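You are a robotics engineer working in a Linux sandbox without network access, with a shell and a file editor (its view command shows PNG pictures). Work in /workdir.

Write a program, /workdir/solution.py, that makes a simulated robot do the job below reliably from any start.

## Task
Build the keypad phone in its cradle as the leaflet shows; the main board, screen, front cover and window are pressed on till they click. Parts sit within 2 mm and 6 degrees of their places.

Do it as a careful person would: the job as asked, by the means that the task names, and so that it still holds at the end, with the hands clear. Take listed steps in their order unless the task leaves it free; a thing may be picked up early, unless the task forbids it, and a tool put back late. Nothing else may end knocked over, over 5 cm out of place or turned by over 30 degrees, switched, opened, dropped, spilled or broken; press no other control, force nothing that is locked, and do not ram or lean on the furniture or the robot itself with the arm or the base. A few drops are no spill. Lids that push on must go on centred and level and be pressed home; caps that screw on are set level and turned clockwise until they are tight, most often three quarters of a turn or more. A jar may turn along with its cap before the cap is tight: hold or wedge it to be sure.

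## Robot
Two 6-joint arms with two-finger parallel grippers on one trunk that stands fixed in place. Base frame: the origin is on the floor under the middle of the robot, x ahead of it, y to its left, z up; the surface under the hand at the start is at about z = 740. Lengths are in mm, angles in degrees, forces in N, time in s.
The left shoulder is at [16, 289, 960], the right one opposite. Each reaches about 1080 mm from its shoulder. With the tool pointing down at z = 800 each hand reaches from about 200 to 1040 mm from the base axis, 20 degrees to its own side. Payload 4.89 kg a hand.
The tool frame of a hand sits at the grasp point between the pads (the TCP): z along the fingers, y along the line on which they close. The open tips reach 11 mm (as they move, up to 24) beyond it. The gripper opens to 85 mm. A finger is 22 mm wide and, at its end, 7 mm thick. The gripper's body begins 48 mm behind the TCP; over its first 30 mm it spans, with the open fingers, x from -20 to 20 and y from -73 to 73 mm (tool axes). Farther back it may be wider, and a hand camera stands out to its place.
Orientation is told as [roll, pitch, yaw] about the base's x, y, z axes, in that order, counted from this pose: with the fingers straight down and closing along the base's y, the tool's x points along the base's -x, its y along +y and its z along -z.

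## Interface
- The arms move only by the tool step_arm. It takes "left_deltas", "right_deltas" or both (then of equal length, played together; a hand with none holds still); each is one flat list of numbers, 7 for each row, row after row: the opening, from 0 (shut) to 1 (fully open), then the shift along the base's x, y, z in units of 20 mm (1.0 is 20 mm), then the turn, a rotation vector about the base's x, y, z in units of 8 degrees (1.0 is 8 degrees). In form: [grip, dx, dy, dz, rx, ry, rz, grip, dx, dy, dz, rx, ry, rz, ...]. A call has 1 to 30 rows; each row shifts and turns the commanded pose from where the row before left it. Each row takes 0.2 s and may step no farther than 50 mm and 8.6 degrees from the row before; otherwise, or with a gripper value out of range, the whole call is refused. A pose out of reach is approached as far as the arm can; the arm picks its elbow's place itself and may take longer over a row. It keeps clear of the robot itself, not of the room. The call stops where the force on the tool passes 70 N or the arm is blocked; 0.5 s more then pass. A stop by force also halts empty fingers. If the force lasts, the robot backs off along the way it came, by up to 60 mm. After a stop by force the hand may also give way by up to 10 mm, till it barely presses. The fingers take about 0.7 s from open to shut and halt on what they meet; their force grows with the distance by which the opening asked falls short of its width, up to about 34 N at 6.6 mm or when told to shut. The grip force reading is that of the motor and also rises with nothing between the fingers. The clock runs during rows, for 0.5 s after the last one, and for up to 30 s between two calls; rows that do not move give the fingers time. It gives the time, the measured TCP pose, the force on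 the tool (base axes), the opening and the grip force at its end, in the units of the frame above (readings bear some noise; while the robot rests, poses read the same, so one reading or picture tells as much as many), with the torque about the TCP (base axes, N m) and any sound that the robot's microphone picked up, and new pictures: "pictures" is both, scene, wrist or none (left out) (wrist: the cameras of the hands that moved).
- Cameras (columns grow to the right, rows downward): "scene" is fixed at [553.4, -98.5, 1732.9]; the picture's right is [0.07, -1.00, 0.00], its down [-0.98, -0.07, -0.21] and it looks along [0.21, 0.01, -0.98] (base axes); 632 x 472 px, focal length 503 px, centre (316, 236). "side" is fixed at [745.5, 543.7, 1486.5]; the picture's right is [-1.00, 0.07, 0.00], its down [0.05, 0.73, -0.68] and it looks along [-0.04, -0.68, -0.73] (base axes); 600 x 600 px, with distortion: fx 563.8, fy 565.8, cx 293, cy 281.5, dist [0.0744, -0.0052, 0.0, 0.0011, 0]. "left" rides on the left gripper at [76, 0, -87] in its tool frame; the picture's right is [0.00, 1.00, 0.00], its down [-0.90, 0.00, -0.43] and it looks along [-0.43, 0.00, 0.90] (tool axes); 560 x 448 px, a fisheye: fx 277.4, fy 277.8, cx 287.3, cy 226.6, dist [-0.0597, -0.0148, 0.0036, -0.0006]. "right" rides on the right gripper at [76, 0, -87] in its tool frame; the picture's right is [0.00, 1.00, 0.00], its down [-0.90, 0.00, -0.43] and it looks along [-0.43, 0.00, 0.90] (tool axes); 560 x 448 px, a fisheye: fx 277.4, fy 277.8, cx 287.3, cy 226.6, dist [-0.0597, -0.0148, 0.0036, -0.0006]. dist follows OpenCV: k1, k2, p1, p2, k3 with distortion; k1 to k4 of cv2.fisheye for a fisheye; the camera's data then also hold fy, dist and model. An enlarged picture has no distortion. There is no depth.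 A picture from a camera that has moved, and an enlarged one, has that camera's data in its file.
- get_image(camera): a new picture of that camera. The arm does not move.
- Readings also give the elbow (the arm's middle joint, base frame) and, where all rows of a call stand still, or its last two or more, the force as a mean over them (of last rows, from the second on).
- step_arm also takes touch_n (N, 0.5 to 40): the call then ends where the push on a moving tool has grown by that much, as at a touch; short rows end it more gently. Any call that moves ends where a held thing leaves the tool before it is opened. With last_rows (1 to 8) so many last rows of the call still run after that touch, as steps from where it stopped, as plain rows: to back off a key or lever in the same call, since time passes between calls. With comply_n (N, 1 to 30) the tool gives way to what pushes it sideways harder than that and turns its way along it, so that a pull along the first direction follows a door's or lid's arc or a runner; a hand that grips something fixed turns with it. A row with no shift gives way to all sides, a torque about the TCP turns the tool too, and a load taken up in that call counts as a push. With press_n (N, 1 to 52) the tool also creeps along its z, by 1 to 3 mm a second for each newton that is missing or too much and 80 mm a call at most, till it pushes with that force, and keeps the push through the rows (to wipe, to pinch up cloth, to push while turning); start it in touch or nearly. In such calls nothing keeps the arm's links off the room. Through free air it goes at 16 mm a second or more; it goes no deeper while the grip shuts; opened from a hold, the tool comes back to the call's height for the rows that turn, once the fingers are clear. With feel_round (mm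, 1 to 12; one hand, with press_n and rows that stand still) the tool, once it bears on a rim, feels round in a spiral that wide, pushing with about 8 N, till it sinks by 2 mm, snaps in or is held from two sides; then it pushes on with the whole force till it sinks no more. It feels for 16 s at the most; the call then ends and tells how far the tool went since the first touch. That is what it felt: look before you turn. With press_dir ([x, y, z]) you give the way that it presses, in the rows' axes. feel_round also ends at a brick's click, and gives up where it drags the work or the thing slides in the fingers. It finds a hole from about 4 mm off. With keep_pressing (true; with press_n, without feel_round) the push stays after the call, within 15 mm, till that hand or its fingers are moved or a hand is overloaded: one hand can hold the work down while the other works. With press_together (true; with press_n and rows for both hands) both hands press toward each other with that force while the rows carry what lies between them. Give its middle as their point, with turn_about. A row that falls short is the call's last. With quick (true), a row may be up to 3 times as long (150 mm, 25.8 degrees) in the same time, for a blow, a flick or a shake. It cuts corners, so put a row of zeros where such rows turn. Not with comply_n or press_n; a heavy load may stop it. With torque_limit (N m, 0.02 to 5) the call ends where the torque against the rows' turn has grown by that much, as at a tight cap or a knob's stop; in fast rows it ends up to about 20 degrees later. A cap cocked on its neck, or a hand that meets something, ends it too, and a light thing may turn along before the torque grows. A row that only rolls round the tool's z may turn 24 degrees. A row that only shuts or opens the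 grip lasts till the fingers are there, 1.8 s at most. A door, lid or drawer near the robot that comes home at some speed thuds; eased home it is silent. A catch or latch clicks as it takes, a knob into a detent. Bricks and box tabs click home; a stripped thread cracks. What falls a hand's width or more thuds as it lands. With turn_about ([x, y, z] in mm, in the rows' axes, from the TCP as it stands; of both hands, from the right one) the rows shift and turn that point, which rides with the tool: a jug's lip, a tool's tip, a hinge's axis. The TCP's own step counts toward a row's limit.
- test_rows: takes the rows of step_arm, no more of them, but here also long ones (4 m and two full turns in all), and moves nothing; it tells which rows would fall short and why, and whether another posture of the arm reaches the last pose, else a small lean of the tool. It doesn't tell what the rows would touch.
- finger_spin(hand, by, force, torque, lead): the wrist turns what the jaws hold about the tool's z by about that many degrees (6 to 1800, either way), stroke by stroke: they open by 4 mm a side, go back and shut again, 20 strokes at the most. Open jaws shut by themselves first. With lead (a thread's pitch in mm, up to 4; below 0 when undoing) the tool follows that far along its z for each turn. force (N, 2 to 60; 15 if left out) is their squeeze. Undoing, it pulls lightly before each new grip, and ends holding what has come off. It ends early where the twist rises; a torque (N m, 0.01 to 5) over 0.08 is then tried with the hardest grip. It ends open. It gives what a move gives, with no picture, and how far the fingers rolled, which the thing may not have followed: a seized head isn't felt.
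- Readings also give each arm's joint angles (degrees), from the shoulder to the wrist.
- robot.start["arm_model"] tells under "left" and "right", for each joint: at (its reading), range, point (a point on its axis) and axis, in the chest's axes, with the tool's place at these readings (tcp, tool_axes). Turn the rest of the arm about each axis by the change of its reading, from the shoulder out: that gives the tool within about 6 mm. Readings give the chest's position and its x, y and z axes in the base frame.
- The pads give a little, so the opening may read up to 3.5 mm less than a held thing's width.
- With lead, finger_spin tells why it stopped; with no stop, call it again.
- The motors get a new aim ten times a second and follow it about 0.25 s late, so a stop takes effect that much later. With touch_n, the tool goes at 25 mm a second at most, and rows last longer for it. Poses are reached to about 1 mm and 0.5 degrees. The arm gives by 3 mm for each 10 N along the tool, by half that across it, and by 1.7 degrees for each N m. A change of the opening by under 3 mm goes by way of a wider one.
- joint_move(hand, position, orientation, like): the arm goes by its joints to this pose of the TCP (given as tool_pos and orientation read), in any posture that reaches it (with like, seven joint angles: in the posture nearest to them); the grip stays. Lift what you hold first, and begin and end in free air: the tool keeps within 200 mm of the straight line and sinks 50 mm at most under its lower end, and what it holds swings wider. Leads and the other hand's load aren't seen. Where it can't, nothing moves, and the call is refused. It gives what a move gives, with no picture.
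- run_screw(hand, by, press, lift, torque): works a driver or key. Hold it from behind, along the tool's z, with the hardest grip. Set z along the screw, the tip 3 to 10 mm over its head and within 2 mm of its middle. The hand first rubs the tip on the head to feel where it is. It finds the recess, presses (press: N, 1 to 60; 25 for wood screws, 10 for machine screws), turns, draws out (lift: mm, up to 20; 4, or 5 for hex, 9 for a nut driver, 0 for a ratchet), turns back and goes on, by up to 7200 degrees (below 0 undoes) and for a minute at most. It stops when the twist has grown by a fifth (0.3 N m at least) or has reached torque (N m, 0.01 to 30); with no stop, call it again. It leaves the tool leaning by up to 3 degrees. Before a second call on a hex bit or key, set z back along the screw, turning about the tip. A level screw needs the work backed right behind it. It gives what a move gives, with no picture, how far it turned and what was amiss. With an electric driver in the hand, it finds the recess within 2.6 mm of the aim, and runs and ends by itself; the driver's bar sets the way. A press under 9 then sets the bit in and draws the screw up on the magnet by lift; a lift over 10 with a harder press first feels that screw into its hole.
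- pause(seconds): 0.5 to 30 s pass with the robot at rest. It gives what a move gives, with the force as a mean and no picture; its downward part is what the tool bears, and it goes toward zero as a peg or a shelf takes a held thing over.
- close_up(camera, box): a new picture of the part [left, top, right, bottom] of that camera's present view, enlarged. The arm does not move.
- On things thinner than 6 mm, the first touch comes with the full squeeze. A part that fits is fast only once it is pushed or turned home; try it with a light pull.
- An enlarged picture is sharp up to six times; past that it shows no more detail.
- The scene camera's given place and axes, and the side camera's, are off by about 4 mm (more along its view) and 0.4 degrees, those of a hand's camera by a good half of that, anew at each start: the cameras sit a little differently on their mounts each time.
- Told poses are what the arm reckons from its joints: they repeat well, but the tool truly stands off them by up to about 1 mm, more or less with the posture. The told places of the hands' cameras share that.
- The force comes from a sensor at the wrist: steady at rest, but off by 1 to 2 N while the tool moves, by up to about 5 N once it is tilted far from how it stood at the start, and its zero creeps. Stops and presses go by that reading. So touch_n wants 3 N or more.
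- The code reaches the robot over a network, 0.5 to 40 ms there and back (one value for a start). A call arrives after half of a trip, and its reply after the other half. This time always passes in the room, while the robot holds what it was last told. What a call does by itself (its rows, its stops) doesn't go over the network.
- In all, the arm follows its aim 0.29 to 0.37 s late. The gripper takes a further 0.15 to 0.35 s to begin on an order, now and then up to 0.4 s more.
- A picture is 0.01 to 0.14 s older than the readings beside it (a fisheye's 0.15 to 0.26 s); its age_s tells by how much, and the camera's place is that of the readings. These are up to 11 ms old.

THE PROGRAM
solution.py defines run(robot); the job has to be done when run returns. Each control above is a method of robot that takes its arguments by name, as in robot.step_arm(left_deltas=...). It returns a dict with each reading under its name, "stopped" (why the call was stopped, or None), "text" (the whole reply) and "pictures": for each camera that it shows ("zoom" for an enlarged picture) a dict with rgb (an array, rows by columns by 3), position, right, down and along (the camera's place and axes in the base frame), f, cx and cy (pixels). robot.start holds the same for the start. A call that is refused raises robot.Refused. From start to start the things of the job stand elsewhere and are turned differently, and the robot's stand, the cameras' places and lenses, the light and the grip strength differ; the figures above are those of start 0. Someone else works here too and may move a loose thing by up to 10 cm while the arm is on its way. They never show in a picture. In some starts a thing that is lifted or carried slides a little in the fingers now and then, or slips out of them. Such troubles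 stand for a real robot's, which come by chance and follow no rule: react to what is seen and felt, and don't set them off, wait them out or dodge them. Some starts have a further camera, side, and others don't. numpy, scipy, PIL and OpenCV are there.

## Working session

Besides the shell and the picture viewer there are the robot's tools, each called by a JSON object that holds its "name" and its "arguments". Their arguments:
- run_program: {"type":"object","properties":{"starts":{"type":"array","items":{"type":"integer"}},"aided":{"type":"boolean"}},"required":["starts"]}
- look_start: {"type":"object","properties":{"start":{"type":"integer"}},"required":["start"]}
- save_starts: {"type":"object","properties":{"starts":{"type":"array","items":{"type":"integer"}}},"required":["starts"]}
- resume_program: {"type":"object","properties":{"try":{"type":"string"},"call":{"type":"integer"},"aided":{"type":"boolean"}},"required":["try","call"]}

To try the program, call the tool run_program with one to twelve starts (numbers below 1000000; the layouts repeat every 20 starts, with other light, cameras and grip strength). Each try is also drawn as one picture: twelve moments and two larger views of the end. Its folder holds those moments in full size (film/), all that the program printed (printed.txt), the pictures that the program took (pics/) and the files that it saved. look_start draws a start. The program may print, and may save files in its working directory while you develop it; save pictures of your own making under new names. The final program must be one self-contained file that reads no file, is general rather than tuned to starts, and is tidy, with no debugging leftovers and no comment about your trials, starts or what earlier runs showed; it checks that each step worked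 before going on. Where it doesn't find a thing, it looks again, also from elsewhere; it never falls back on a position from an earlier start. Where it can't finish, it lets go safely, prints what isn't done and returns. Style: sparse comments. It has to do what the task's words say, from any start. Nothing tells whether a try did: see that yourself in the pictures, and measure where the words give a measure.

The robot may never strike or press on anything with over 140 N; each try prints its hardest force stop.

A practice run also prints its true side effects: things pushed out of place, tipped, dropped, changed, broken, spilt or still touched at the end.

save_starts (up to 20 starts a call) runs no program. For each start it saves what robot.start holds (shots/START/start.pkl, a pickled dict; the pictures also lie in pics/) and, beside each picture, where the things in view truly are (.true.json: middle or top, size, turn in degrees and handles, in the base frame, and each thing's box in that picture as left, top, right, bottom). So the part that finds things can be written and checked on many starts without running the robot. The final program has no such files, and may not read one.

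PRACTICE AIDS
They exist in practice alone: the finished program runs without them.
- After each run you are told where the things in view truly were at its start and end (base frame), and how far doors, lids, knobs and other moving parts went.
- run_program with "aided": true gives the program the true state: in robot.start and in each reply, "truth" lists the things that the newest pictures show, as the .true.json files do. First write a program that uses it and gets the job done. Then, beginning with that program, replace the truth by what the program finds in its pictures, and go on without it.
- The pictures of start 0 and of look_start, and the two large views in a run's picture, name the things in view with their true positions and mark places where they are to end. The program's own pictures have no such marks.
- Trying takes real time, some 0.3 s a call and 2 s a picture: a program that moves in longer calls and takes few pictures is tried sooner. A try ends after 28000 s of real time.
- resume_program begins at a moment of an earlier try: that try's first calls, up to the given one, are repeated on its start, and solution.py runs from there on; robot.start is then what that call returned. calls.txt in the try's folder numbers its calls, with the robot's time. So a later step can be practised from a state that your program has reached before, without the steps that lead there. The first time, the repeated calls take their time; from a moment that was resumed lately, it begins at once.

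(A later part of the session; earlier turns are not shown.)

```bash
cd /workdir && ./after.sh 054_start11 'main board' 30 | cut -c1-200; cat parts/e_job.py
```

```text
 LET GO main board <0>
 changes [([689.7 , 59.7, 760.2])] <1>
 seek main board 0.8 [641. 93.4 746.4 -85.7 -0.2 18.3] 3 <2>
 locate main board 0.8 [640.6 93.0 747.5 -86.1 -0.8 19.6] 
 felt 0.3 pose [640.6 93.1 747.9 -86.1 -0.8 19.6]
 grip [ 0 23.5 45. 2.0 6. -32. 0 ] costs [7.9 8.0 8.3 8.4] usual 13.11 <3>
 changes [([689.7 , 59.7, 760.2])]
 seek main board 0.8 [641.7 112.6 747.2 -88.7 0.0 20.5] 2 <4>
 locate main board 0.8 [641.8 112.7 747.4 -89.1 -0.0 21.2 ] 
 felt 0.3 pose [641.8 112.7 747.8 -89.1 -0.0 21.2 ]
 grip [ 0 -47. 42.0 0.0 6. -32. -21. ] costs [3.5 3.8 4. 5.7] usual 14.25 <5>
 changes [([689.7 , 59.7, 760.2])]
 seek main board 0.7 [616.0 108.5 743.7 -87.2 -1.1 -3.8] 2 <6>
 locate main board 0.8 [617.4 109.8 740.5 -87.2 0 0. ] 
 felt -1.0 pose [617.2 109.7 739.5 -87.5 0 -0. ]
 grip [ 0 -47. 45. 0.1 6. -32. 0 ] costs [3.7 4.0 4.1 5.8] usual 33.87 <7>
 changes [([689.7 , 59.7, 760.2])] <8>
 seek main board 0.9 [600.7 108.5 741.1 -85.5 0 0. ] 3 <9>
 locate main board 0.8 [602.0 108.8 739.7 -85.1 0 0. ] 
 felt -0.2 pose [601.8 108.8 739.5 -85.5 0 -0. ]
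 grip [ 0 0. 45. 0.1 6. -32. 0 ] costs [3.2 3.3 3.3 3.4] usual 4.7 <10>
 open fingers 0.8 [ -9.9 0.1 -22.2 0.1 31.8 -0.0]  <11>
 locate main board 0.9 [537.8 278.6 750.6 -73.1 0 -0. ] 
 felt -0.0 pose [537.8 278.6 750.5 -73.1 0 0. ]
 grip [ 0 0. 45. -3.2 9. 0 0. ] costs [0. 0.7 0.8 0.8] usual 0.0 <12>
 open fingers 0.9 [ 0.5 0.4 -18.4 0.0 0.1 -0.2 ]  <13>
 in hand 0.8 [-0.2 -0.0 0.2 0.1 0.3 -1.0] w 44.8 8.6 <14> <15>
 in hand 0.8 [ 0.0 0.1 0 -0.0 0.1 -1.1] w 44.8 9.4
 DOWN main board [-0.1 0.1 2.5 -0.0 -0.2 -0.0] F [0.9 0.1 1.6] <16>
 INSPECT main board 0.9 0.9 [ 0.2 0.2 -0.1]
# ---------------------------------------------------------------- the job

FOUND = 0.45  # the least likeness at which a thing counts as seen
SURE = 0.75   # the likeness at which a search ends
NEAR = 7.0    # a part that lies this near to its seat is slid there, not picked up again


class Grip(NamedTuple):
    turn: float   # of the fingers on the part
    shift: float  # along the pads, from the part's middle to theirs
    width: float
    tips: float   # height of the fingertips over the part's underside
    room: float = 9  # the fingers come down this much wider than the part
    lean: float = 0  # leaning pads pinch a thin part with their corners
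    roll: float = 0  # keeps the fingers upright on a part that lies aslant

    @property
    def pose(self):
        lower_edge = frame(z=-self.width / 2 * abs(np.tan(np.radians(self.roll))))
        return frame(yaw=self.turn) @ frame(self.shift, roll=self.roll) @ lower_edge

    def likeness(self, other):
        near = abs(self.shift - other.shift) < 3
        return 0.6 * (self.turn == other.turn) + 0.5 * (self.lean == other.lean) + 0.5 * near

    def heights(self, place, points):
        """For those points that lie in the way of the fingers, the height at which the tips clear them."""
        x, y, z = apply(np.linalg.inv(place @ self.pose), points).T
        behind = np.abs(y) - (self.width + self.room) / 2  # behind the open pad
        swept = (np.abs(x) < (20 if self.lean else 11.8)) & (np.abs(y) > self.width / 2 - 0.2) & (behind < 12)
        slope = np.where(x * self.lean > 0, 1.5, 0.6 * bool(self.lean))
        return (z - slope * np.maximum(np.abs(x) - 1, 0) - 4.5 * (behind > 7.7))[swept]


def usual_grip(part):
    return Grip(part.turn, part.shift, *part.grip)


def other_grips(part, place):
    """Grips for a part that has fallen; a small one turns square as the fingers shut on it askew."""
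    for turn in (0, 30, 60, 90, 120, 150) if part.round else (0, 90):
        length, width = part.size[1::-1] if turn == 90 else part.size[:2]
        if width > 70:
            continue
        reach = max(10.3, length / 2 + 7) if length < 16 else max(7.5, length / 2 - 9)
        slant = numbers(place @ frame(yaw=turn))[5]
        for shift, roll in product(np.linspace(-reach, reach, 9), {0, -round(slant) * (abs(slant) > 6)}):
            grip = Grip(turn, shift, width * np.cos(np.radians(roll)), part.grip[1] - 2.5, room=6, roll=roll)
            yield grip
            if abs(shift) < length / 2 - 2:
                yield from (grip._replace(lean=lean) for lean in (-32, 32))
            if part.small and not part.round:
                yield from (grip._replace(turn=turn + skew, room=4 + length / 3) for skew in (-20, 20))


class Job:
    def __init__(self, robot):
        self.arms = [Arm(robot, 'left'), Arm(robot, 'right')]
        self.arm = self.arms[0]  # the one at work; the other is parked
        self.places = {}         # where each thing was last seen
        self.homes = {}          # the stands on which the parts came
        self.built = []
        self.phone = np.eye(4)   # it has some play in the cradle
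        self.before = None       # a view of the phone without the present part
        self.tried = []          # what has failed on that part as it lies
        self.lost = None         # where it was last known to be, while it is sought
        self.decoys = []         # where something else has passed for it
        self.clearing = frame()  # where tumbled parts are rolled upright

    def is_fast(self, part):
        """A new part needs a snap of its own, and so does each catch that was heard to pop open."""
        snaps = sum(arm.sounds.count('snap') - arm.sounds.count('pop') for arm in self.arms)
        return part.clicks and snaps >= (0 if part in self.built else 1)

    def use(self, arm):
        for other in self.arms:
            if other is not arm:
                other.park()
        self.arm = arm

    def nearest_arm(self, point):
        return max(self.arms, key=lambda arm: arm.spare_reach(point))

    def seat_of(self, part):
        return self.phone @ part.place

    # ------------------------------------------------------------ finding things

    def overlook(self, place, radius):
        self.use(self.nearest_arm(place[:3, 3]))
        self.arm.travel(self.arm.within_reach(frame(*place[:3, 3] + (-40, 0, 1.5 * radius))), 85.0)
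        return self.arm.look(around(place[:3, 3], radius))

    def others(self, part):
        return {other: place for other, place in self.places.items() if other != part and other not in self.built}

    def sight(self, view, part, tile, radius, **options):
        """Likeness and pose of the part on the bench; one that has been seen before may have tumbled since."""
        stands = [(other, home) for other, home in self.homes.items() if other != part and other.small]
        taken = [*self.others(part).items(), *stands, *((part, place) for place in self.decoys[-3:])]
        finder = partial(spot, view, guess=tile, radius=radius, taken=taken, trays=self.trays(), **options)
        return recognise(view, part, finder)[:2] if part in self.places else finder(part)

    def at_hand(self, place):
        """What lies far from the cradle belongs to other jobs."""
        return np.linalg.norm((place - self.places.get(CRADLE, place))[:2, 3]) < 500

    def survey(self, parts, xs, ys):
        TAG[0] = 'survey'  #DEV
        tiles = [frame(x, y, TABLE + 7, -90) for y in ys for x in xs]
        views = [self.overlook(tile, 190) for tile in tiles]
        missing = []
        for part in parts:
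            matches = [self.sight(view, part, tile, 125) for view, tile in zip(views, tiles)]
            score, pose = max(((score * self.at_hand(pose), pose) for score, pose in matches), key=first)
            log('  seen', part.name, np.sort([m[0] for m in matches])[::-1][:4], numbers(pose)[:4])  #DEV
            if score > FOUND:
                self.places[part] = pose
            else:
                missing.append(part)
        return missing

    def survey_kit(self):
        tray = self.trays()[0][0]
        view, tile = self.overlook(tray, 100), frame(*tray[:2, 3], TABLE + STAND_TOP + 0.5)
        for part in [part for part in ORDER if part.small]:
            score, pose = self.sight(view, part, tile, 95, height=0.5)
            log('  kit', part.name, round(score, 2), numbers(pose)[:4])  #DEV
            if score > 0.65:
                self.places[part] = self.homes[part] = heading(pose, yaw_of(tray), part.period)

    def find(self, parts):
        missing = self.survey(parts, (580, 800), (330, 110, -110, -330))
        if missing:
            missing = self.survey(missing, (470, 690, 890), (440, 220, 0.1, -220, -440))
        if missing:
            raise Trouble(f'the {missing[0].name} is not to be seen')

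    def seek_on_phone(self, part):
        """Small parts resemble much of the phone, so they count only where its picture has changed."""
        cradle = self.places[CRADLE]
        view, middle = self.overlook(cradle, 100), raised(cradle, part.place[2, 3] + 1)
        tiles, radius = (changes(self.before, view, middle), 6) if part.small else ([middle], 85)
        log('  changes', [tile[:3, 3] for tile in tiles])  #DEV
        matches = [recognise(view, part, lambda form: spot(view, form, tile, radius, height=4, lean=True))
                   for tile in tiles]
        return [(score + 0.2 * (part.small and not self.decoys), pose) for score, pose, _ in matches]

    def seek(self, part):
        """Looks for a part about its last place, then all over the bench."""
        TAG[0] = 'seek ' + part.name  #DEV
        last = self.lost = self.places[part] if self.lost is None else self.lost
        matches = [(0.0, last)]
        if part is not CRADLE and CRADLE.covers(self.places[CRADLE], last[:3, 3], 70):
            matches += self.seek_on_phone(part)
        for x, y in ((0, 0), (0, 1), (0, -1), (-1, 0), (1, 0), (1, 1), (-1, 1), (-1, -1), (1, -1)):
            if max(map(first, matches)) > SURE:
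                break
            tile = frame(last[0, 3] + 90 * x, last[1, 3] + 110 * y, TABLE + 8, yaw_of(last))
            view, lean = self.overlook(tile, 100), not (part.small or x or y)
            score, pose = self.sight(view, part, tile, 100 - part.radius / 2, height=3, lean=lean)
            matches.append((score - max(0, np.linalg.norm((pose - last)[:2, 3]) - 50) / 600, pose))
        score, pose = max(matches, key=first)
        log('  seek', part.name, round(score, 2), numbers(pose), len(matches))  #DEV
        if score < FOUND:
            self.find([part])
        else:
            self.places[part] = heading(pose, yaw_of(last), 180) if part in (NUMBER_KEYS, CRADLE) else pose

    def on_phone(self, place):
        return SHELL.covers(self.places[CRADLE], place[:3, 3], 2)

    def by_cradle(self, place):
        return CRADLE.covers(self.places[CRADLE], place[:3, 3], 40) and not self.on_phone(place)

    def grounds(self, part, place):
        """The heights at which a small part may lie at this place."""
        top, point = (self.places[CRADLE] if self.arm.cradle is None else self.arm.cradle)[2, 3], place[:3, 3]
        if self.on_phone(place):
            return top + part.place[2, 3] + np.array([1, 4.5])
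        if CRADLE.covers(self.places[CRADLE], point):
            return top, top + 3
        if any(other.covers(pose, point) for other, pose in self.others(part).items()):
            return top - 5, top + 2
        if part in self.homes and np.linalg.norm((point - self.homes[part][:3, 3])[:2]) < 4:
            return top,
        floor = top - STAND_TOP + TRAY_TOP * any(inside(pose, size, point) for pose, size in self.trays())
        by_stand = part not in self.homes or any(other.covers(home, point) for other, home in self.homes.items())
        return (top, floor) if by_stand else (floor,)

    def match_small(self, view, part):
        """Its size in the picture tells too little about its height, so that goes by what it lies on."""
        pose = self.places[part]
        for _ in range(2):
            lean, guesses = self.on_phone(pose), [frame(*pose[:2, 3], z) for z in self.grounds(part, pose)]
            score, pose, form = max((recognise(view, part, lambda form: pin_down(view, form, guess, 8, 180, 0.4, lean))
                                     for guess in guesses), key=first)
        return score, pose, form

    def match_large(self, view, part):
        last = self.places[part]
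        matches = [aslant(view, part, last)] if tilt_of(last) > 3 else []
        for height in (0, 7, -7):
            if max(map(first, matches), default=0) < 0.8:
                matches.append(pin_down(view, part, raised(level(last), height), 12, 12, 4.0, part is not CRADLE))
        score, pose = max(matches, key=first)
        if part is NUMBER_KEYS and tilt_of(pose) < 3:  # its two ends differ only from close by
            turned = pin_down(view, part, pose @ frame(yaw=180), 4, 4, 4.0)
            return turned if turned[0] > score + 0.04 else (score, pose)
        return score, pose

    def locate(self, part, yaw):
        """A close look at a part; gives the view and the form in which it shows."""
        TAG[0] = 'locate ' + part.name  #DEV
        arm, last = self.arm, level(self.places[part])
        arm.travel(arm.within_reach(frame(*last[:2, 3], CRUISE, yaw) @ frame(40)), 0.0 if part.small else 60.0)
        view = arm.look(part.surround(last, 16 if part.small else 12))
        if part.small:
            score, pose, form = self.match_small(view, part)
        else:
            score, pose, form = recognise(view, part, lambda form: self.match_large(view, form))
        log('  locate', part.name, round(score, 2), numbers(pose), 'moved', numbers(between(last, pose))[:4], '' if form is part else form.size)  #DEV
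        if score < FOUND:
            self.decoys += [last] * int(score < FOUND / 2 and self.lost is not None)
            self.seek(part)
            if score < FOUND / 2 or form.apart(pose, self.places[part]) > min(8, part.radius / 3):
                raise Trouble(f'the {part.name} was not where it had been')
            self.use(arm)
        self.places[part] = heading(pose, yaw_of(last), form.period)
        self.lost, self.decoys = None, []
        return view, form

    def feel(self, tips):
        """How much higher than this pose the shut fingers touch."""
        goal, start = tips @ frame(z=tip_length(0)), max(tips[2, 3] + 11, TABLE + 26)
        self.arm.travel(raised(goal, start - tips[2, 3]), 0.0)
        if not self.arm.lower(start - TABLE + 2):
            raise Trouble('the fingers felt nothing')
        return self.arm.measured[2] - goal[2, 3]

    def size_up(self, view, part):
        """Finds a part's height by touch, unless something higher is beside it, and with that its exact place."""
        pose, grip = self.places[part], usual_grip(part)
        if part.small and grip.width < 0.6 * max(part.size[:2]):  # a narrow part rests steadier under crossed tips
            grip = grip._replace(turn=90 - grip.turn)
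        tips, terrain = pose @ frame(*part.feel, yaw_of(self.hold_for(part, grip))), self.terrain(part)
        if part.small and (terrain[inside(tips, (24, 17), terrain), 2] > tips[2, 3] + 0.5).any():
            log('  not felt')  #DEV
< truncated lines 279-404 >
...f the fingers or it has failed."""
        place, usual, terrain = self.places[part], usual_grip(part), self.terrain(part)
        floor = -0.6 if place[2, 3] < TABLE + 7 else -9.0
        options = []
        for grip in (usual, *other_grips(part, place)):
            tips = max(grip.tips, floor, grip.heights(place, terrain).max(initial=-9) + 0.2)
            cost = max(0, tips - usual.tips) / 3 + 2 * max(0, tips - part.rim + (1.5 if grip.lean else 2.9))
            cost += sum(grip.likeness(old) for old in self.tried if isinstance(old, Grip))
            if grip is not usual:
                cost += 0.7 + 0.6 * abs(grip.shift) / part.radius + 0.5 * (grip.turn % 30 != 0) + 0.02 * abs(grip.lean)
                cost += 0.4 * max(0, self.arm.strain(place @ self.hold_for(part, grip)) - 0.5)
            options.append((cost, grip._replace(tips=tips)))
        grip = min(options, key=first)[1]
        log('  grip', np.array(grip), 'costs', np.sort([o[0] for o in options])[:4], 'usual', round(options[0][0], 2))  #DEV
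        self.tried.append(grip)
        return grip

    def hold_for(self, part, grip):
        """The hand's pose on the part; its camera looks at the phone from the middle if the wrist allows."""
        options = []
        for half in (0, 180):
            lean = -grip.lean if half and grip.lean < 45 else grip.lean  # a deep lean must lift the camera
            corner = grip.pose @ frame(0, 0, grip.tips, half, lean)
            hold = corner @ frame(-11 * np.sign(lean), 0, tip_length(grip.width))
            options.append((self.arm.strain(self.places[part] @ hold) + half / 180 * np.sign(part.seat[0]), hold))
        return min(options, key=first)[1]

    def pick(self, part, grip):
        arm, pose, width = self.arm, self.places[part], grip.width
        hold = self.hold_for(part, grip)
        goal = pose @ hold
        arm.travel(raised(goal, part.size[2] + 4), width + grip.room)
        grounded = arm.lower(arm.aim[2] - goal[2, 3], step=2.0)
        if not grounded:
            arm.settle(goal, (2, 2, 0.25, 2, 2, 2))
        elif arm.measured[2] - goal[2, 3] + grip.tips > part.rim:
            raise Trouble(f'the fingers met something by the {part.name}')
        pose, share = fit(arm.look(part.surround(pose, 4)), part.edges, pose, part.flat)
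        upright = grip.pose @ np.linalg.inv(grip._replace(roll=0).pose)
        held = between(arm.pose, pose @ upright)
        log('  open fingers', round(share, 2), numbers(held), 'grounded' * grounded)  #DEV
        if share < (0.45 if part.small else 0.2):
            raise Trouble(f'the {part.name} is not between the fingers')
        arm.set_opening(max(width - (5 if grounded else 3.5), 0.2))
        if not arm.gripping or not -(3.5 if grip.lean else 2) < arm.width - width < 2:
            arm.set_opening(width + grip.room)
            raise Trouble(f'the fingers missed the {part.name}')
        arm.held = between(hold, upright)
        arm.held[:3, 3] = held[0, 3], 0, held[2, 3]
        arm.carry = TABLE + (28 if part.small else 33)
        if part in self.homes and part.apart(self.homes[part], pose) < 8 and pose[2, 3] > TABLE + 8:
            self.homes[part] = level(pose)
        self.tried = []
        arm.rise(12)

    def release(self):
        self.arm.held = None
        self.arm.set_opening(self.arm.width + 1.5)
        self.arm.rise(14)

    def set_down(self, part, pose):
        arm = self.arm
        pose = min((pose, pose @ frame(yaw=180)), key=lambda pose: arm.strain(pose @ np.linalg.inv(arm.held)))
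        arm.travel(raised(pose, 7) @ np.linalg.inv(arm.held))
        arm.lower(7.5)
        self.places[part] = pose
        self.release()

    def bare_spot(self, part):
        """A place on the bare mat, within reach of both arms."""
        TAG[0] = 'bare spot ' + part.name  #DEV
        view = self.overlook(frame(640, np.sign(self.arm.shoulder[1]), TABLE), 190)
        yaw = yaw_of(self.places[CRADLE])
        spots = [frame(x, y, TABLE, yaw) for x in range(540, 760, 20) for y in range(-140, 160, 20)]

        def merit(place):
            points = np.concatenate([part.surround(place, margin) for margin in (-2, 5, 15, 25, 35, 45)])
            spare = min(arm.spare_reach(place[:3, 3]) for arm in self.arms)
            return coloured(view, points, ['green']).mean() + min(spare, 60) / 500

        return max(spots, key=merit)

    def shift(self, part, grip, goal):
        self.pick(part, grip)
        self.set_down(part, goal)

    def shove(self, part):
        """Pushes a long part along the cradle's side till one end is free, or by that end away from the cradle."""
        arm, place, (length, width) = self.arm, level(self.places[part]), part.size[:2]
        middle = between(place, self.places[CRADLE])[:2, 3]
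        free = abs(middle[0]) + (length - CRADLE.size[0]) / 2
        if free < 28:
            start, stroke, travel = (length / 2 + 11, 6 - width / 2), (-1, 0), 40 - free
        else:
            start, stroke, travel = (min(0, free - length / 2 - 14), width / 2 + 11), (0, -1), 42
        tips = place @ frame(*start * np.sign(middle), 0, 90 * stroke[0])
        self.feel(heading(tips, 0, 180))
        arm.rise(1.5)
        way = place[:2, :2] @ (stroke * np.sign(middle))
        arm.play(np.linspace(arm.aim, arm.aim + [*way * travel, 0, 0, 0, 0], 20), touch_n=8)
        arm.back_off(20)
        self.tried = []
        self.seek(part)

    def roll(self, part, form):
        """Rolls a tumbled part on to its next side, on the bare mat and always the same way round."""
        arm, place, turn = self.arm, self.places[form], 90 - form.turn
        if form.round:
            place = self.places[form] = frame(*place[:3, 3], yaw_of(self.clearing) - turn)
        off = between(self.clearing, place)
        if self.tried or np.linalg.norm(off[:3, 3]) > 30 or abs(wrap(yaw_of(off) + turn, 180)) > 15:
            x, y = self.bare_spot(form)[:2, 3]
            yaw = np.copysign(85, arm.shoulder[1]) + y / 10  # leaning across the arm keeps the wrist high
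            self.clearing = frame(x, y, TABLE, yaw)
            self.shift(form, self.choose_grip(form), self.clearing @ frame(yaw=-turn))
            return
        self.tried.append('roll')
        before, after = (58, -18) if len(part.tumbled) > 1 else (68, -42)  # a flat part passes its edge in one go
        self.pick(form, Grip(turn, 0, max(form.size[:2]), -0.6, lean=before))
        corner = frame(*place[:3, 3], arm.aim[3], after) @ frame(-11, 0, tip_length(arm.width))
        arm.move(raised(corner, 18 - after / 4))
        arm.lower(18)
        self.release()

    def place(self, part):
        TAG[0] = 'place ' + part.name  #DEV
        arm, above = self.arm, frame(z=part.hover)
        arm.travel(arm.cradle @ self.seat_of(part) @ above @ np.linalg.inv(arm.held))
        self.see_hold(part)
        seat = self.see_phone(part)[0]
        angle = np.degrees(0.2 / part.radius)
        for _ in range(3):
            arm.settle(seat @ above @ np.linalg.inv(arm.held), (0.25, 0.25, 1, angle, 2 * angle, 2 * angle))
            if self.see_hold(part) < 0.45:
                break
        goal = numbers(seat @ frame(z=part.drop) @ np.linalg.inv(arm.held))
        arm.lower(part.hover - part.drop)
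        for attempt in range(4 * part.small):
            miss = arm.measured - goal
            if np.abs(miss[:2]).max() < 0.28 + 0.05 * attempt:
                break
            arm.follow([arm.aim + [0, 0, 2, 0, 0, 0], arm.aim + [*miss[:2] * -0.8, 4, 0, 0, 0]])
            arm.lower(arm.aim[2] - goal[2])
        log('  DOWN', part.name, numbers(between(seat, arm.pose @ arm.held)), 'F', arm.force)  #DEV
        if not arm.gripping:
            raise Trouble(f'the {part.name} slipped')
        self.release()

    def press_home(self, part, seat, slack):
        """Tells whether the part has clicked, or lies as low as it should."""
        arm = self.arm
        excess = self.feel(frame(*apply(seat, part.press), self.square_yaw(part)))
        log('  TAP', part.name, round(excess, 2), self.is_fast(part))  #DEV
        if not part.clicks:
            arm.rise(8)
            return excess < 1.3 + slack
        for force in (8, 15, 24):
            arm.wait(5, press_n=force)
            log('  press', force, round(arm.measured[2] - tip_length(arm.width) - apply(seat, part.press)[2], 2), arm.force, self.is_fast(part))  #DEV
            if self.is_fast(part) or excess > 2.5:
                break
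        arm.back_off()
        return self.is_fast(part)

    def refasten(self, part):
        if not self.is_fast(part) and not self.press_home(part, self.arm.cradle @ self.seat_of(part), 0):
            print('A catch has popped open and was not heard to take again.')

    def coax(self, part, seat, radius):
        """Slides the part to its seat under the fingertips, and rubs it round there."""
        arm, yaw = self.arm, self.square_yaw(part)
        off = between(seat, self.places[part])
        turn = wrap(yaw_of(off), part.period)
        start = apply(seat @ frame(*off[:2, 3], 0, turn), part.press)
        self.feel(frame(*start, yaw + turn))
        log('  COAX', part.name, numbers(off))  #DEV
        end = arm.aim + [*(apply(seat, part.press) - start)[:2], 0, -turn, 0, 0]
        ring = [end + [radius * np.cos(a), radius * np.sin(a), 0, 0, 0, 0] for a in np.arange(13) * np.pi / 6]
        if not self.is_fast(part):
            arm.play([*np.linspace(arm.aim, end, 10), *ring, end, end], press_n=3)
        arm.back_off()

    def secure(self, part):
        """Presses the part home, and makes sure that it is."""
        for attempt in range(4):
            seat = self.inspect(part)
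            astray = part.apart(seat, self.places[part])
            if (astray < 1.3 + 0.25 * attempt or self.is_fast(part)) and self.press_home(part, seat, 0.15 * attempt):
                return
            if astray > NEAR or attempt == 3:
                break
            self.coax(part, seat, 1.1 + 0.5 * attempt)
        self.tried.append('coax')
        raise Trouble(f'the {part.name} is not in its seat')

    def recover(self, part):
        """Frees the hand, and finds the part again if it has fallen."""
        arm = self.arm
        arm.aim = arm.measured.copy()
        if arm.held is None:
            arm.back_off(15)
        elif arm.gripping:
            self.set_down(part, self.places[part])
        else:
            self.places[part], arm.held = arm.pose @ arm.held, None
            arm.back_off(15)
            self.seek(part)

    def fetch(self, part):
        """Brings the part to its seat, by way of other places if it can't be taken there in the usual grip."""
        seat = self.places[CRADLE] @ self.seat_of(part)

        def spare(arm):
            return min(arm.spare_reach(seat[:3, 3]), arm.spare_reach(self.places[part][:3, 3]))

        form, self.clearing = part, frame()
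        for _ in range(16):
            if form is part:
                self.places[part] = heading(self.places[part], yaw_of(seat), max(part.period, 90))
                arm = max((arm for arm in self.arms if arm.cradle is not None), key=spare)
                self.use(arm if spare(arm) > 3 else self.nearest_arm(self.places[part][:3, 3]))
            view, form = self.locate(part, yaw_of(self.places[part] @ self.hold_for(part, usual_grip(part))))
            self.size_up(view, form)
            if form is not part:
                self.roll(part, form)
                continue
            near = part.apart(seat, self.places[part]) < NEAR
            if near and (self.places[part][2, 3] < seat[2, 3] + 0.8 or 'coax' not in self.tried):
                return
            grip = self.choose_grip(part)
            if grip.tips > part.rim - 1.4 and part.size[0] > 100 and self.by_cradle(self.places[part]):
                self.shove(part)
                continue
            if self.arm is arm and spare(arm) > 3 and grip == usual_grip(part)._replace(tips=grip.tips):
                self.pick(part, grip)
                self.place(part)
                return
            stand = part.rim < 2 and self.arm.spare_reach(self.homes[part][:3, 3]) > 3 and spare(arm) > 3
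            self.shift(part, grip, self.homes[part] if stand else self.bare_spot(part))
        raise Trouble(f'the {part.name} would not lie right')

    def fit_in(self, part):
        log('PART', part.name)  #DEV
        if part.small and self.before is None:
            self.before = self.overlook(self.places[CRADLE], 100)
        if part not in self.places:
            self.places[part] = self.trays()[0][0]
            self.seek(part)
        if not self.is_fast(part):
            self.fetch(part)
        self.secure(part)
        if SCREEN in self.built:
            self.refasten(SCREEN)

    def persist(self, step, thing):
        troubled = False
        for _ in range(10):
            try:
                if troubled:
                    self.recover(thing)
                return step(thing)
            except Trouble as trouble:
                print(f'Trouble: {trouble}.')
                log('TROUBLE', trouble)  #DEV
                troubled = True
        raise Trouble('it gave up')

    def build(self):
        self.persist(self.find, [CRADLE] + [part for part in ORDER if not part.small])
        self.places[CRADLE] = heading(self.places[CRADLE], -90, 180)
        self.places[NUMBER_KEYS] = heading(self.places[NUMBER_KEYS], yaw_of(self.places[SCREEN]), 180)
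        for part in (BATTERY, BOARD, SCREEN, CALL_KEYS, NUMBER_KEYS, WINDOW):
            self.homes[part] = frame(*self.places[part][:2, 3], TABLE + STAND_TOP, yaw_of(self.places[part]))
        for arm in self.arms:
            if arm.spare_reach(self.places[CRADLE][:3, 3]) > 5:
                self.persist(self.calibrate, arm)
        self.survey_kit()
        self.assemble(ORDER)
        self.arm.park()
        self.refasten(WINDOW)

    def assemble(self, parts):
        for part in parts:
            state(self, part)  #DEV
            self.tried, self.before = [], None
            self.persist(self.fit_in, part)
            self.built.append(part)
            for arm in self.arms:
                arm.sounds = ''

    def clear_hands(self):
        for arm in sorted(self.arms, key=lambda arm: arm is not self.arm):
            with suppress(Trouble):
                if arm.held is not None:
                    arm.lower(40)
                    arm.held = None
                    arm.set_opening(arm.width + 6)
                    arm.back_off(15)
            with suppress(Trouble):
                arm.park()


def run(robot):
    job = Job(robot)
    try:
        job.build()
    except (Trouble, robot.Refused) as trouble:
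        print(f'Stopped: {trouble}.')
    finally:  #DEV
        dump()  #DEV
    job.clear_hands()
    left = [part.name for part in ORDER if part not in job.built]
    print(f'Not built in: {", ".join(left)}.' if left else 'The phone is built.')
```

```bash
cd /workdir && sed -n 268,410p parts/e_job.py
```

```text
                raise Trouble('the cradle does not show clearly')
            matches.append(match_edges(views[-1], CRADLE.edges, pose, 0.4))
        pose[2, 3] = TABLE + STAND_TOP
        pose = level(raised(pose, self.feel(frame(*pose[:3, 3]))))

        def errors(x):
            for view in views:
                view.set_mount(x[6:])
            return np.concatenate([edge_errors(v, m, pose @ frame(*x[:6])) for v, m in zip(views, matches)])

        x = np.zeros(12)
        for scale in (4, 1, 0.25):
            x = improve(errors, x, np.array([9, 9, 0.002, 5, 0.01, 0.01, 4, 4, 4, 0.002, 0.4, 0.4]), scale)
        log('CAL', arm.name, 'mount', x[6:], 'pose', numbers(pose @ frame(*x[:6])), 'median', np.median(np.abs(errors(x))).round(3))  #DEV
        if np.median(np.abs(errors(x))) > 0.25:
            raise Trouble('the views of the cradle do not agree')
        arm.mount = x[6:]
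        arm.cradle = self.places[CRADLE] = level(pose @ frame(*x[:6]))

    def see_phone(self, part):
        """The present pose of the part's seat, from a picture of the cradle and what it holds."""
        arm, host = self.arm, part.host
        seat = arm.cradle @ self.seat_of(part)
        corners = CRADLE.surround(arm.cradle, 1)
        view = arm.look(corners[np.linalg.norm(corners - seat[:3, 3], axis=1) < 105])
        boxes = [other.box(arm.cradle @ self.seat_of(other)) for other in self.built]
        boxes.append(part.box(seat if arm.held is None else arm.pose @ arm.held, 1.2))
        cradle = fit(view, CRADLE.edges, arm.cradle, (1, 1, 0.01, 0.5, 0.02, 0.02), 2.0, boxes)[0]
        if host is not CRADLE:
            sigma, above = (0.3, 0.3, 0.002, 0.2, 0.002, 0.002), boxes[self.built.index(host) + 1:]
            pose, share = max((fit(view, host.edges, cradle @ phone @ host.place, sigma, 1.0, above)
                               for phone in (self.phone, np.eye(4))), key=itemgetter(1))
            phone = between(cradle, pose) @ np.linalg.inv(host.place)
            log('  phone:', host.name, round(share, 2), numbers(phone)[[0, 1, 3]])  #DEV
            if share > 0.5 and np.abs(phone[:2, 3]).max() < 1.2:
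                self.phone = phone
        return cradle @ self.seat_of(part), view

    def see_hold(self, part):
        """Finds the part between the fingers; tells how far it is from where it was thought to be."""
        arm = self.arm
        guess = arm.pose @ arm.held
        view = arm.look(part.surround(guess, 6))
        spread, tilt = (0.4, 1.5) if part.turn else (1.5, 0.4), 0.3 if part.small else 1.0
        sigma = (*spread, (part.radius / 70) ** 2, part.turning / 6, tilt, tilt)
        slides = [(x, 0, 0) for x in (0, -1.5, 1.5, -3, 3)]
        if part.small:
            slides += [(x, yaw, 0) for x in (-1, 1) for yaw in (-12, -6, 6, 12) if not part.round]
        else:
            slides += [(x, 0, pitch) for x in (-2, 0, 2) for pitch in (-4, 4)]
        pads, matches = frame(z=2 - tip_length(arm.width)), []
        for x, yaw, pitch in slides:
            slid = arm.pose @ pads @ frame(x, 0, 0, yaw, pitch) @ between(pads, arm.held)
            pose, share = fit(view, part.edges, slid, sigma, 1.0)
            matches.append((share - 0.015 * np.linalg.norm((2 * x, yaw, pitch)), share, pose))
        _, share, pose = max(matches, key=first)
        log('  in hand', round(share, 2), numbers(between(arm.pose, pose) @ np.linalg.inv(frame(yaw=yaw_of(arm.held)))) - (*arm.held[:3, 3], 0, 0, 0), 'w', arm.width, arm.reply[arm.name + '_grasp_force'])  #DEV
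        if share < 0.5:
            return 0.0
        arm.held = between(arm.pose, pose)
        return part.apart(guess, pose)

    def inspect(self, part):
        """Finds a part on or by its seat; gives the pose of the seat."""
        TAG[0] = 'inspect ' + part.name  #DEV
        arm = self.arm
        seat = arm.cradle @ self.seat_of(part)
        arm.travel(arm.within_reach(frame(*seat[:2, 3], CRUISE, self.square_yaw(part)) @ frame(50)), 85.0)
        seat, view = self.see_phone(part)
        edges = part.edges[part.edges[:, 5] == 0]
        sigma = (1, 1, 0.05, part.turning, 0.1, 0.1)
        seated = fit(view, edges, seat, sigma, 1.0)
        astray = fit(view, edges, pin_down(view, part, seat, 8, 15, 1.0)[1], sigma, 1.0)
        pose, share = astray if astray[1] > seated[1] + 0.12 else seated
        log('  INSPECT', part.name, round(share, 2), round(crispness(view, part.mark, pose), 2), numbers(between(seat, pose))[[0, 1, 3]])  #DEV
        self.places[part] = pose
        if share < 0.45 and not self.is_fast(part):
            self.seek(part)
        if part.tumbled and not marked(view, part, pose) and 'look' not in self.tried:
            self.tried.append('look')
            raise Trouble(f'the {part.name} does not show upright in its seat')
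        return seat

    # ------------------------------------------------------------ handling

    def square_yaw(self, part):
        """The nearest yaw of the hand at which the fingers lie square to the part's seat."""
        yaws = wrap(yaw_of(self.places[CRADLE]) + part.turn + np.array([0, 180]))
        return min(yaws[np.abs(yaws) < 125], key=lambda yaw: abs(yaw - self.arm.aim[3]))

    def trays(self):
        """The pose and size of the two trays on which the parts came."""
        return [(frame(z=TRAY_TOP - STAND_TOP) @ self.homes[part] @ frame(x, y), size)
                for part, (x, y, *size) in TRAYS.items() if part in self.homes]

    def terrain(self, part):
        """Points on all that is known to stand about the part."""
        cradle, middle = self.places[CRADLE], self.places[part][:2, 3]
        poses = {other: cradle @ self.seat_of(other) for other in self.built} | self.others(part)
        flats = self.trays() + [(home, np.multiply(other.size[:2], 0.7)) for other, home in self.homes.items()]
        flats.append((frame(*middle, cradle[2, 3] - STAND_TOP - 1.5), (140, 140)))
        points = np.concatenate([apply(pose, other.relief) for other, pose in poses.items()]
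                                + [apply(pose, slab(0, 0, 0, *size)) for pose, size in flats])
        return points[np.linalg.norm(points[:, :2] - middle, axis=1) < part.radius + 30]

    def choose_grip(self, part):
        """The usual grip, unless something is in the way of the fingers or it has failed."""
        place, usual, terrain = self.places[part], usual_grip(part), self.terrain(part)
        floor = -0.6 if place[2, 3] < TABLE + 7 else -9.0
        options = []
        for grip in (usual, *other_grips(part, place)):
            tips = max(grip.tips, floor, grip.heights(place, terrain).max(initial=-9) + 0.2)
            cost = max(0, tips - usual.tips) / 3 + 2 * max(0, tips - part.rim + (1.5 if grip.lean else 2.9))
            cost += sum(grip.likeness(old) for old in self.tried if isinstance(old, Grip))
            if grip is not usual:
                cost += 0.7 + 0.6 * abs(grip.shift) / part.radius + 0.5 * (grip.turn % 30 != 0) + 0.02 * abs(grip.lean)
                cost += 0.4 * max(0, self.arm.strain(place @ self.hold_for(part, grip)) - 0.5)
            options.append((cost, grip._replace(tips=tips)))
        grip = min(options, key=first)[1]
        log('  grip', np.array(grip), 'costs', np.sort([o[0] for o in options])[:4], 'usual', round(options[0][0], 2))  #DEV
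        self.tried.append(grip)
        return grip

    def hold_for(self, part, grip):
        """The hand's pose on the part; its camera looks at the phone from the middle if the wrist allows."""
        options = []
        for half in (0, 180):
            lean = -grip.lean if half and grip.lean < 45 else grip.lean  # a deep lean must lift the camera
            corner = grip.pose @ frame(0, 0, grip.tips, half, lean)
            hold = corner @ frame(-11 * np.sign(lean), 0, tip_length(grip.width))
            options.append((self.arm.strain(self.places[part] @ hold) + half / 180 * np.sign(part.seat[0]), hold))
        return min(options, key=first)[1]

    def pick(self, part, grip):
        arm, pose, width = self.arm, self.places[part], grip.width
        hold = self.hold_for(part, grip)
        goal = pose @ hold
        arm.travel(raised(goal, part.size[2] + 4), width + grip.room)
        grounded = arm.lower(arm.aim[2] - goal[2, 3], step=2.0)
        if not grounded:
            arm.settle(goal, (2, 2, 0.25, 2, 2, 2))
        elif arm.measured[2] - goal[2, 3] + grip.tips > part.rim:
            raise Trouble(f'the fingers met something by the {part.name}')
```

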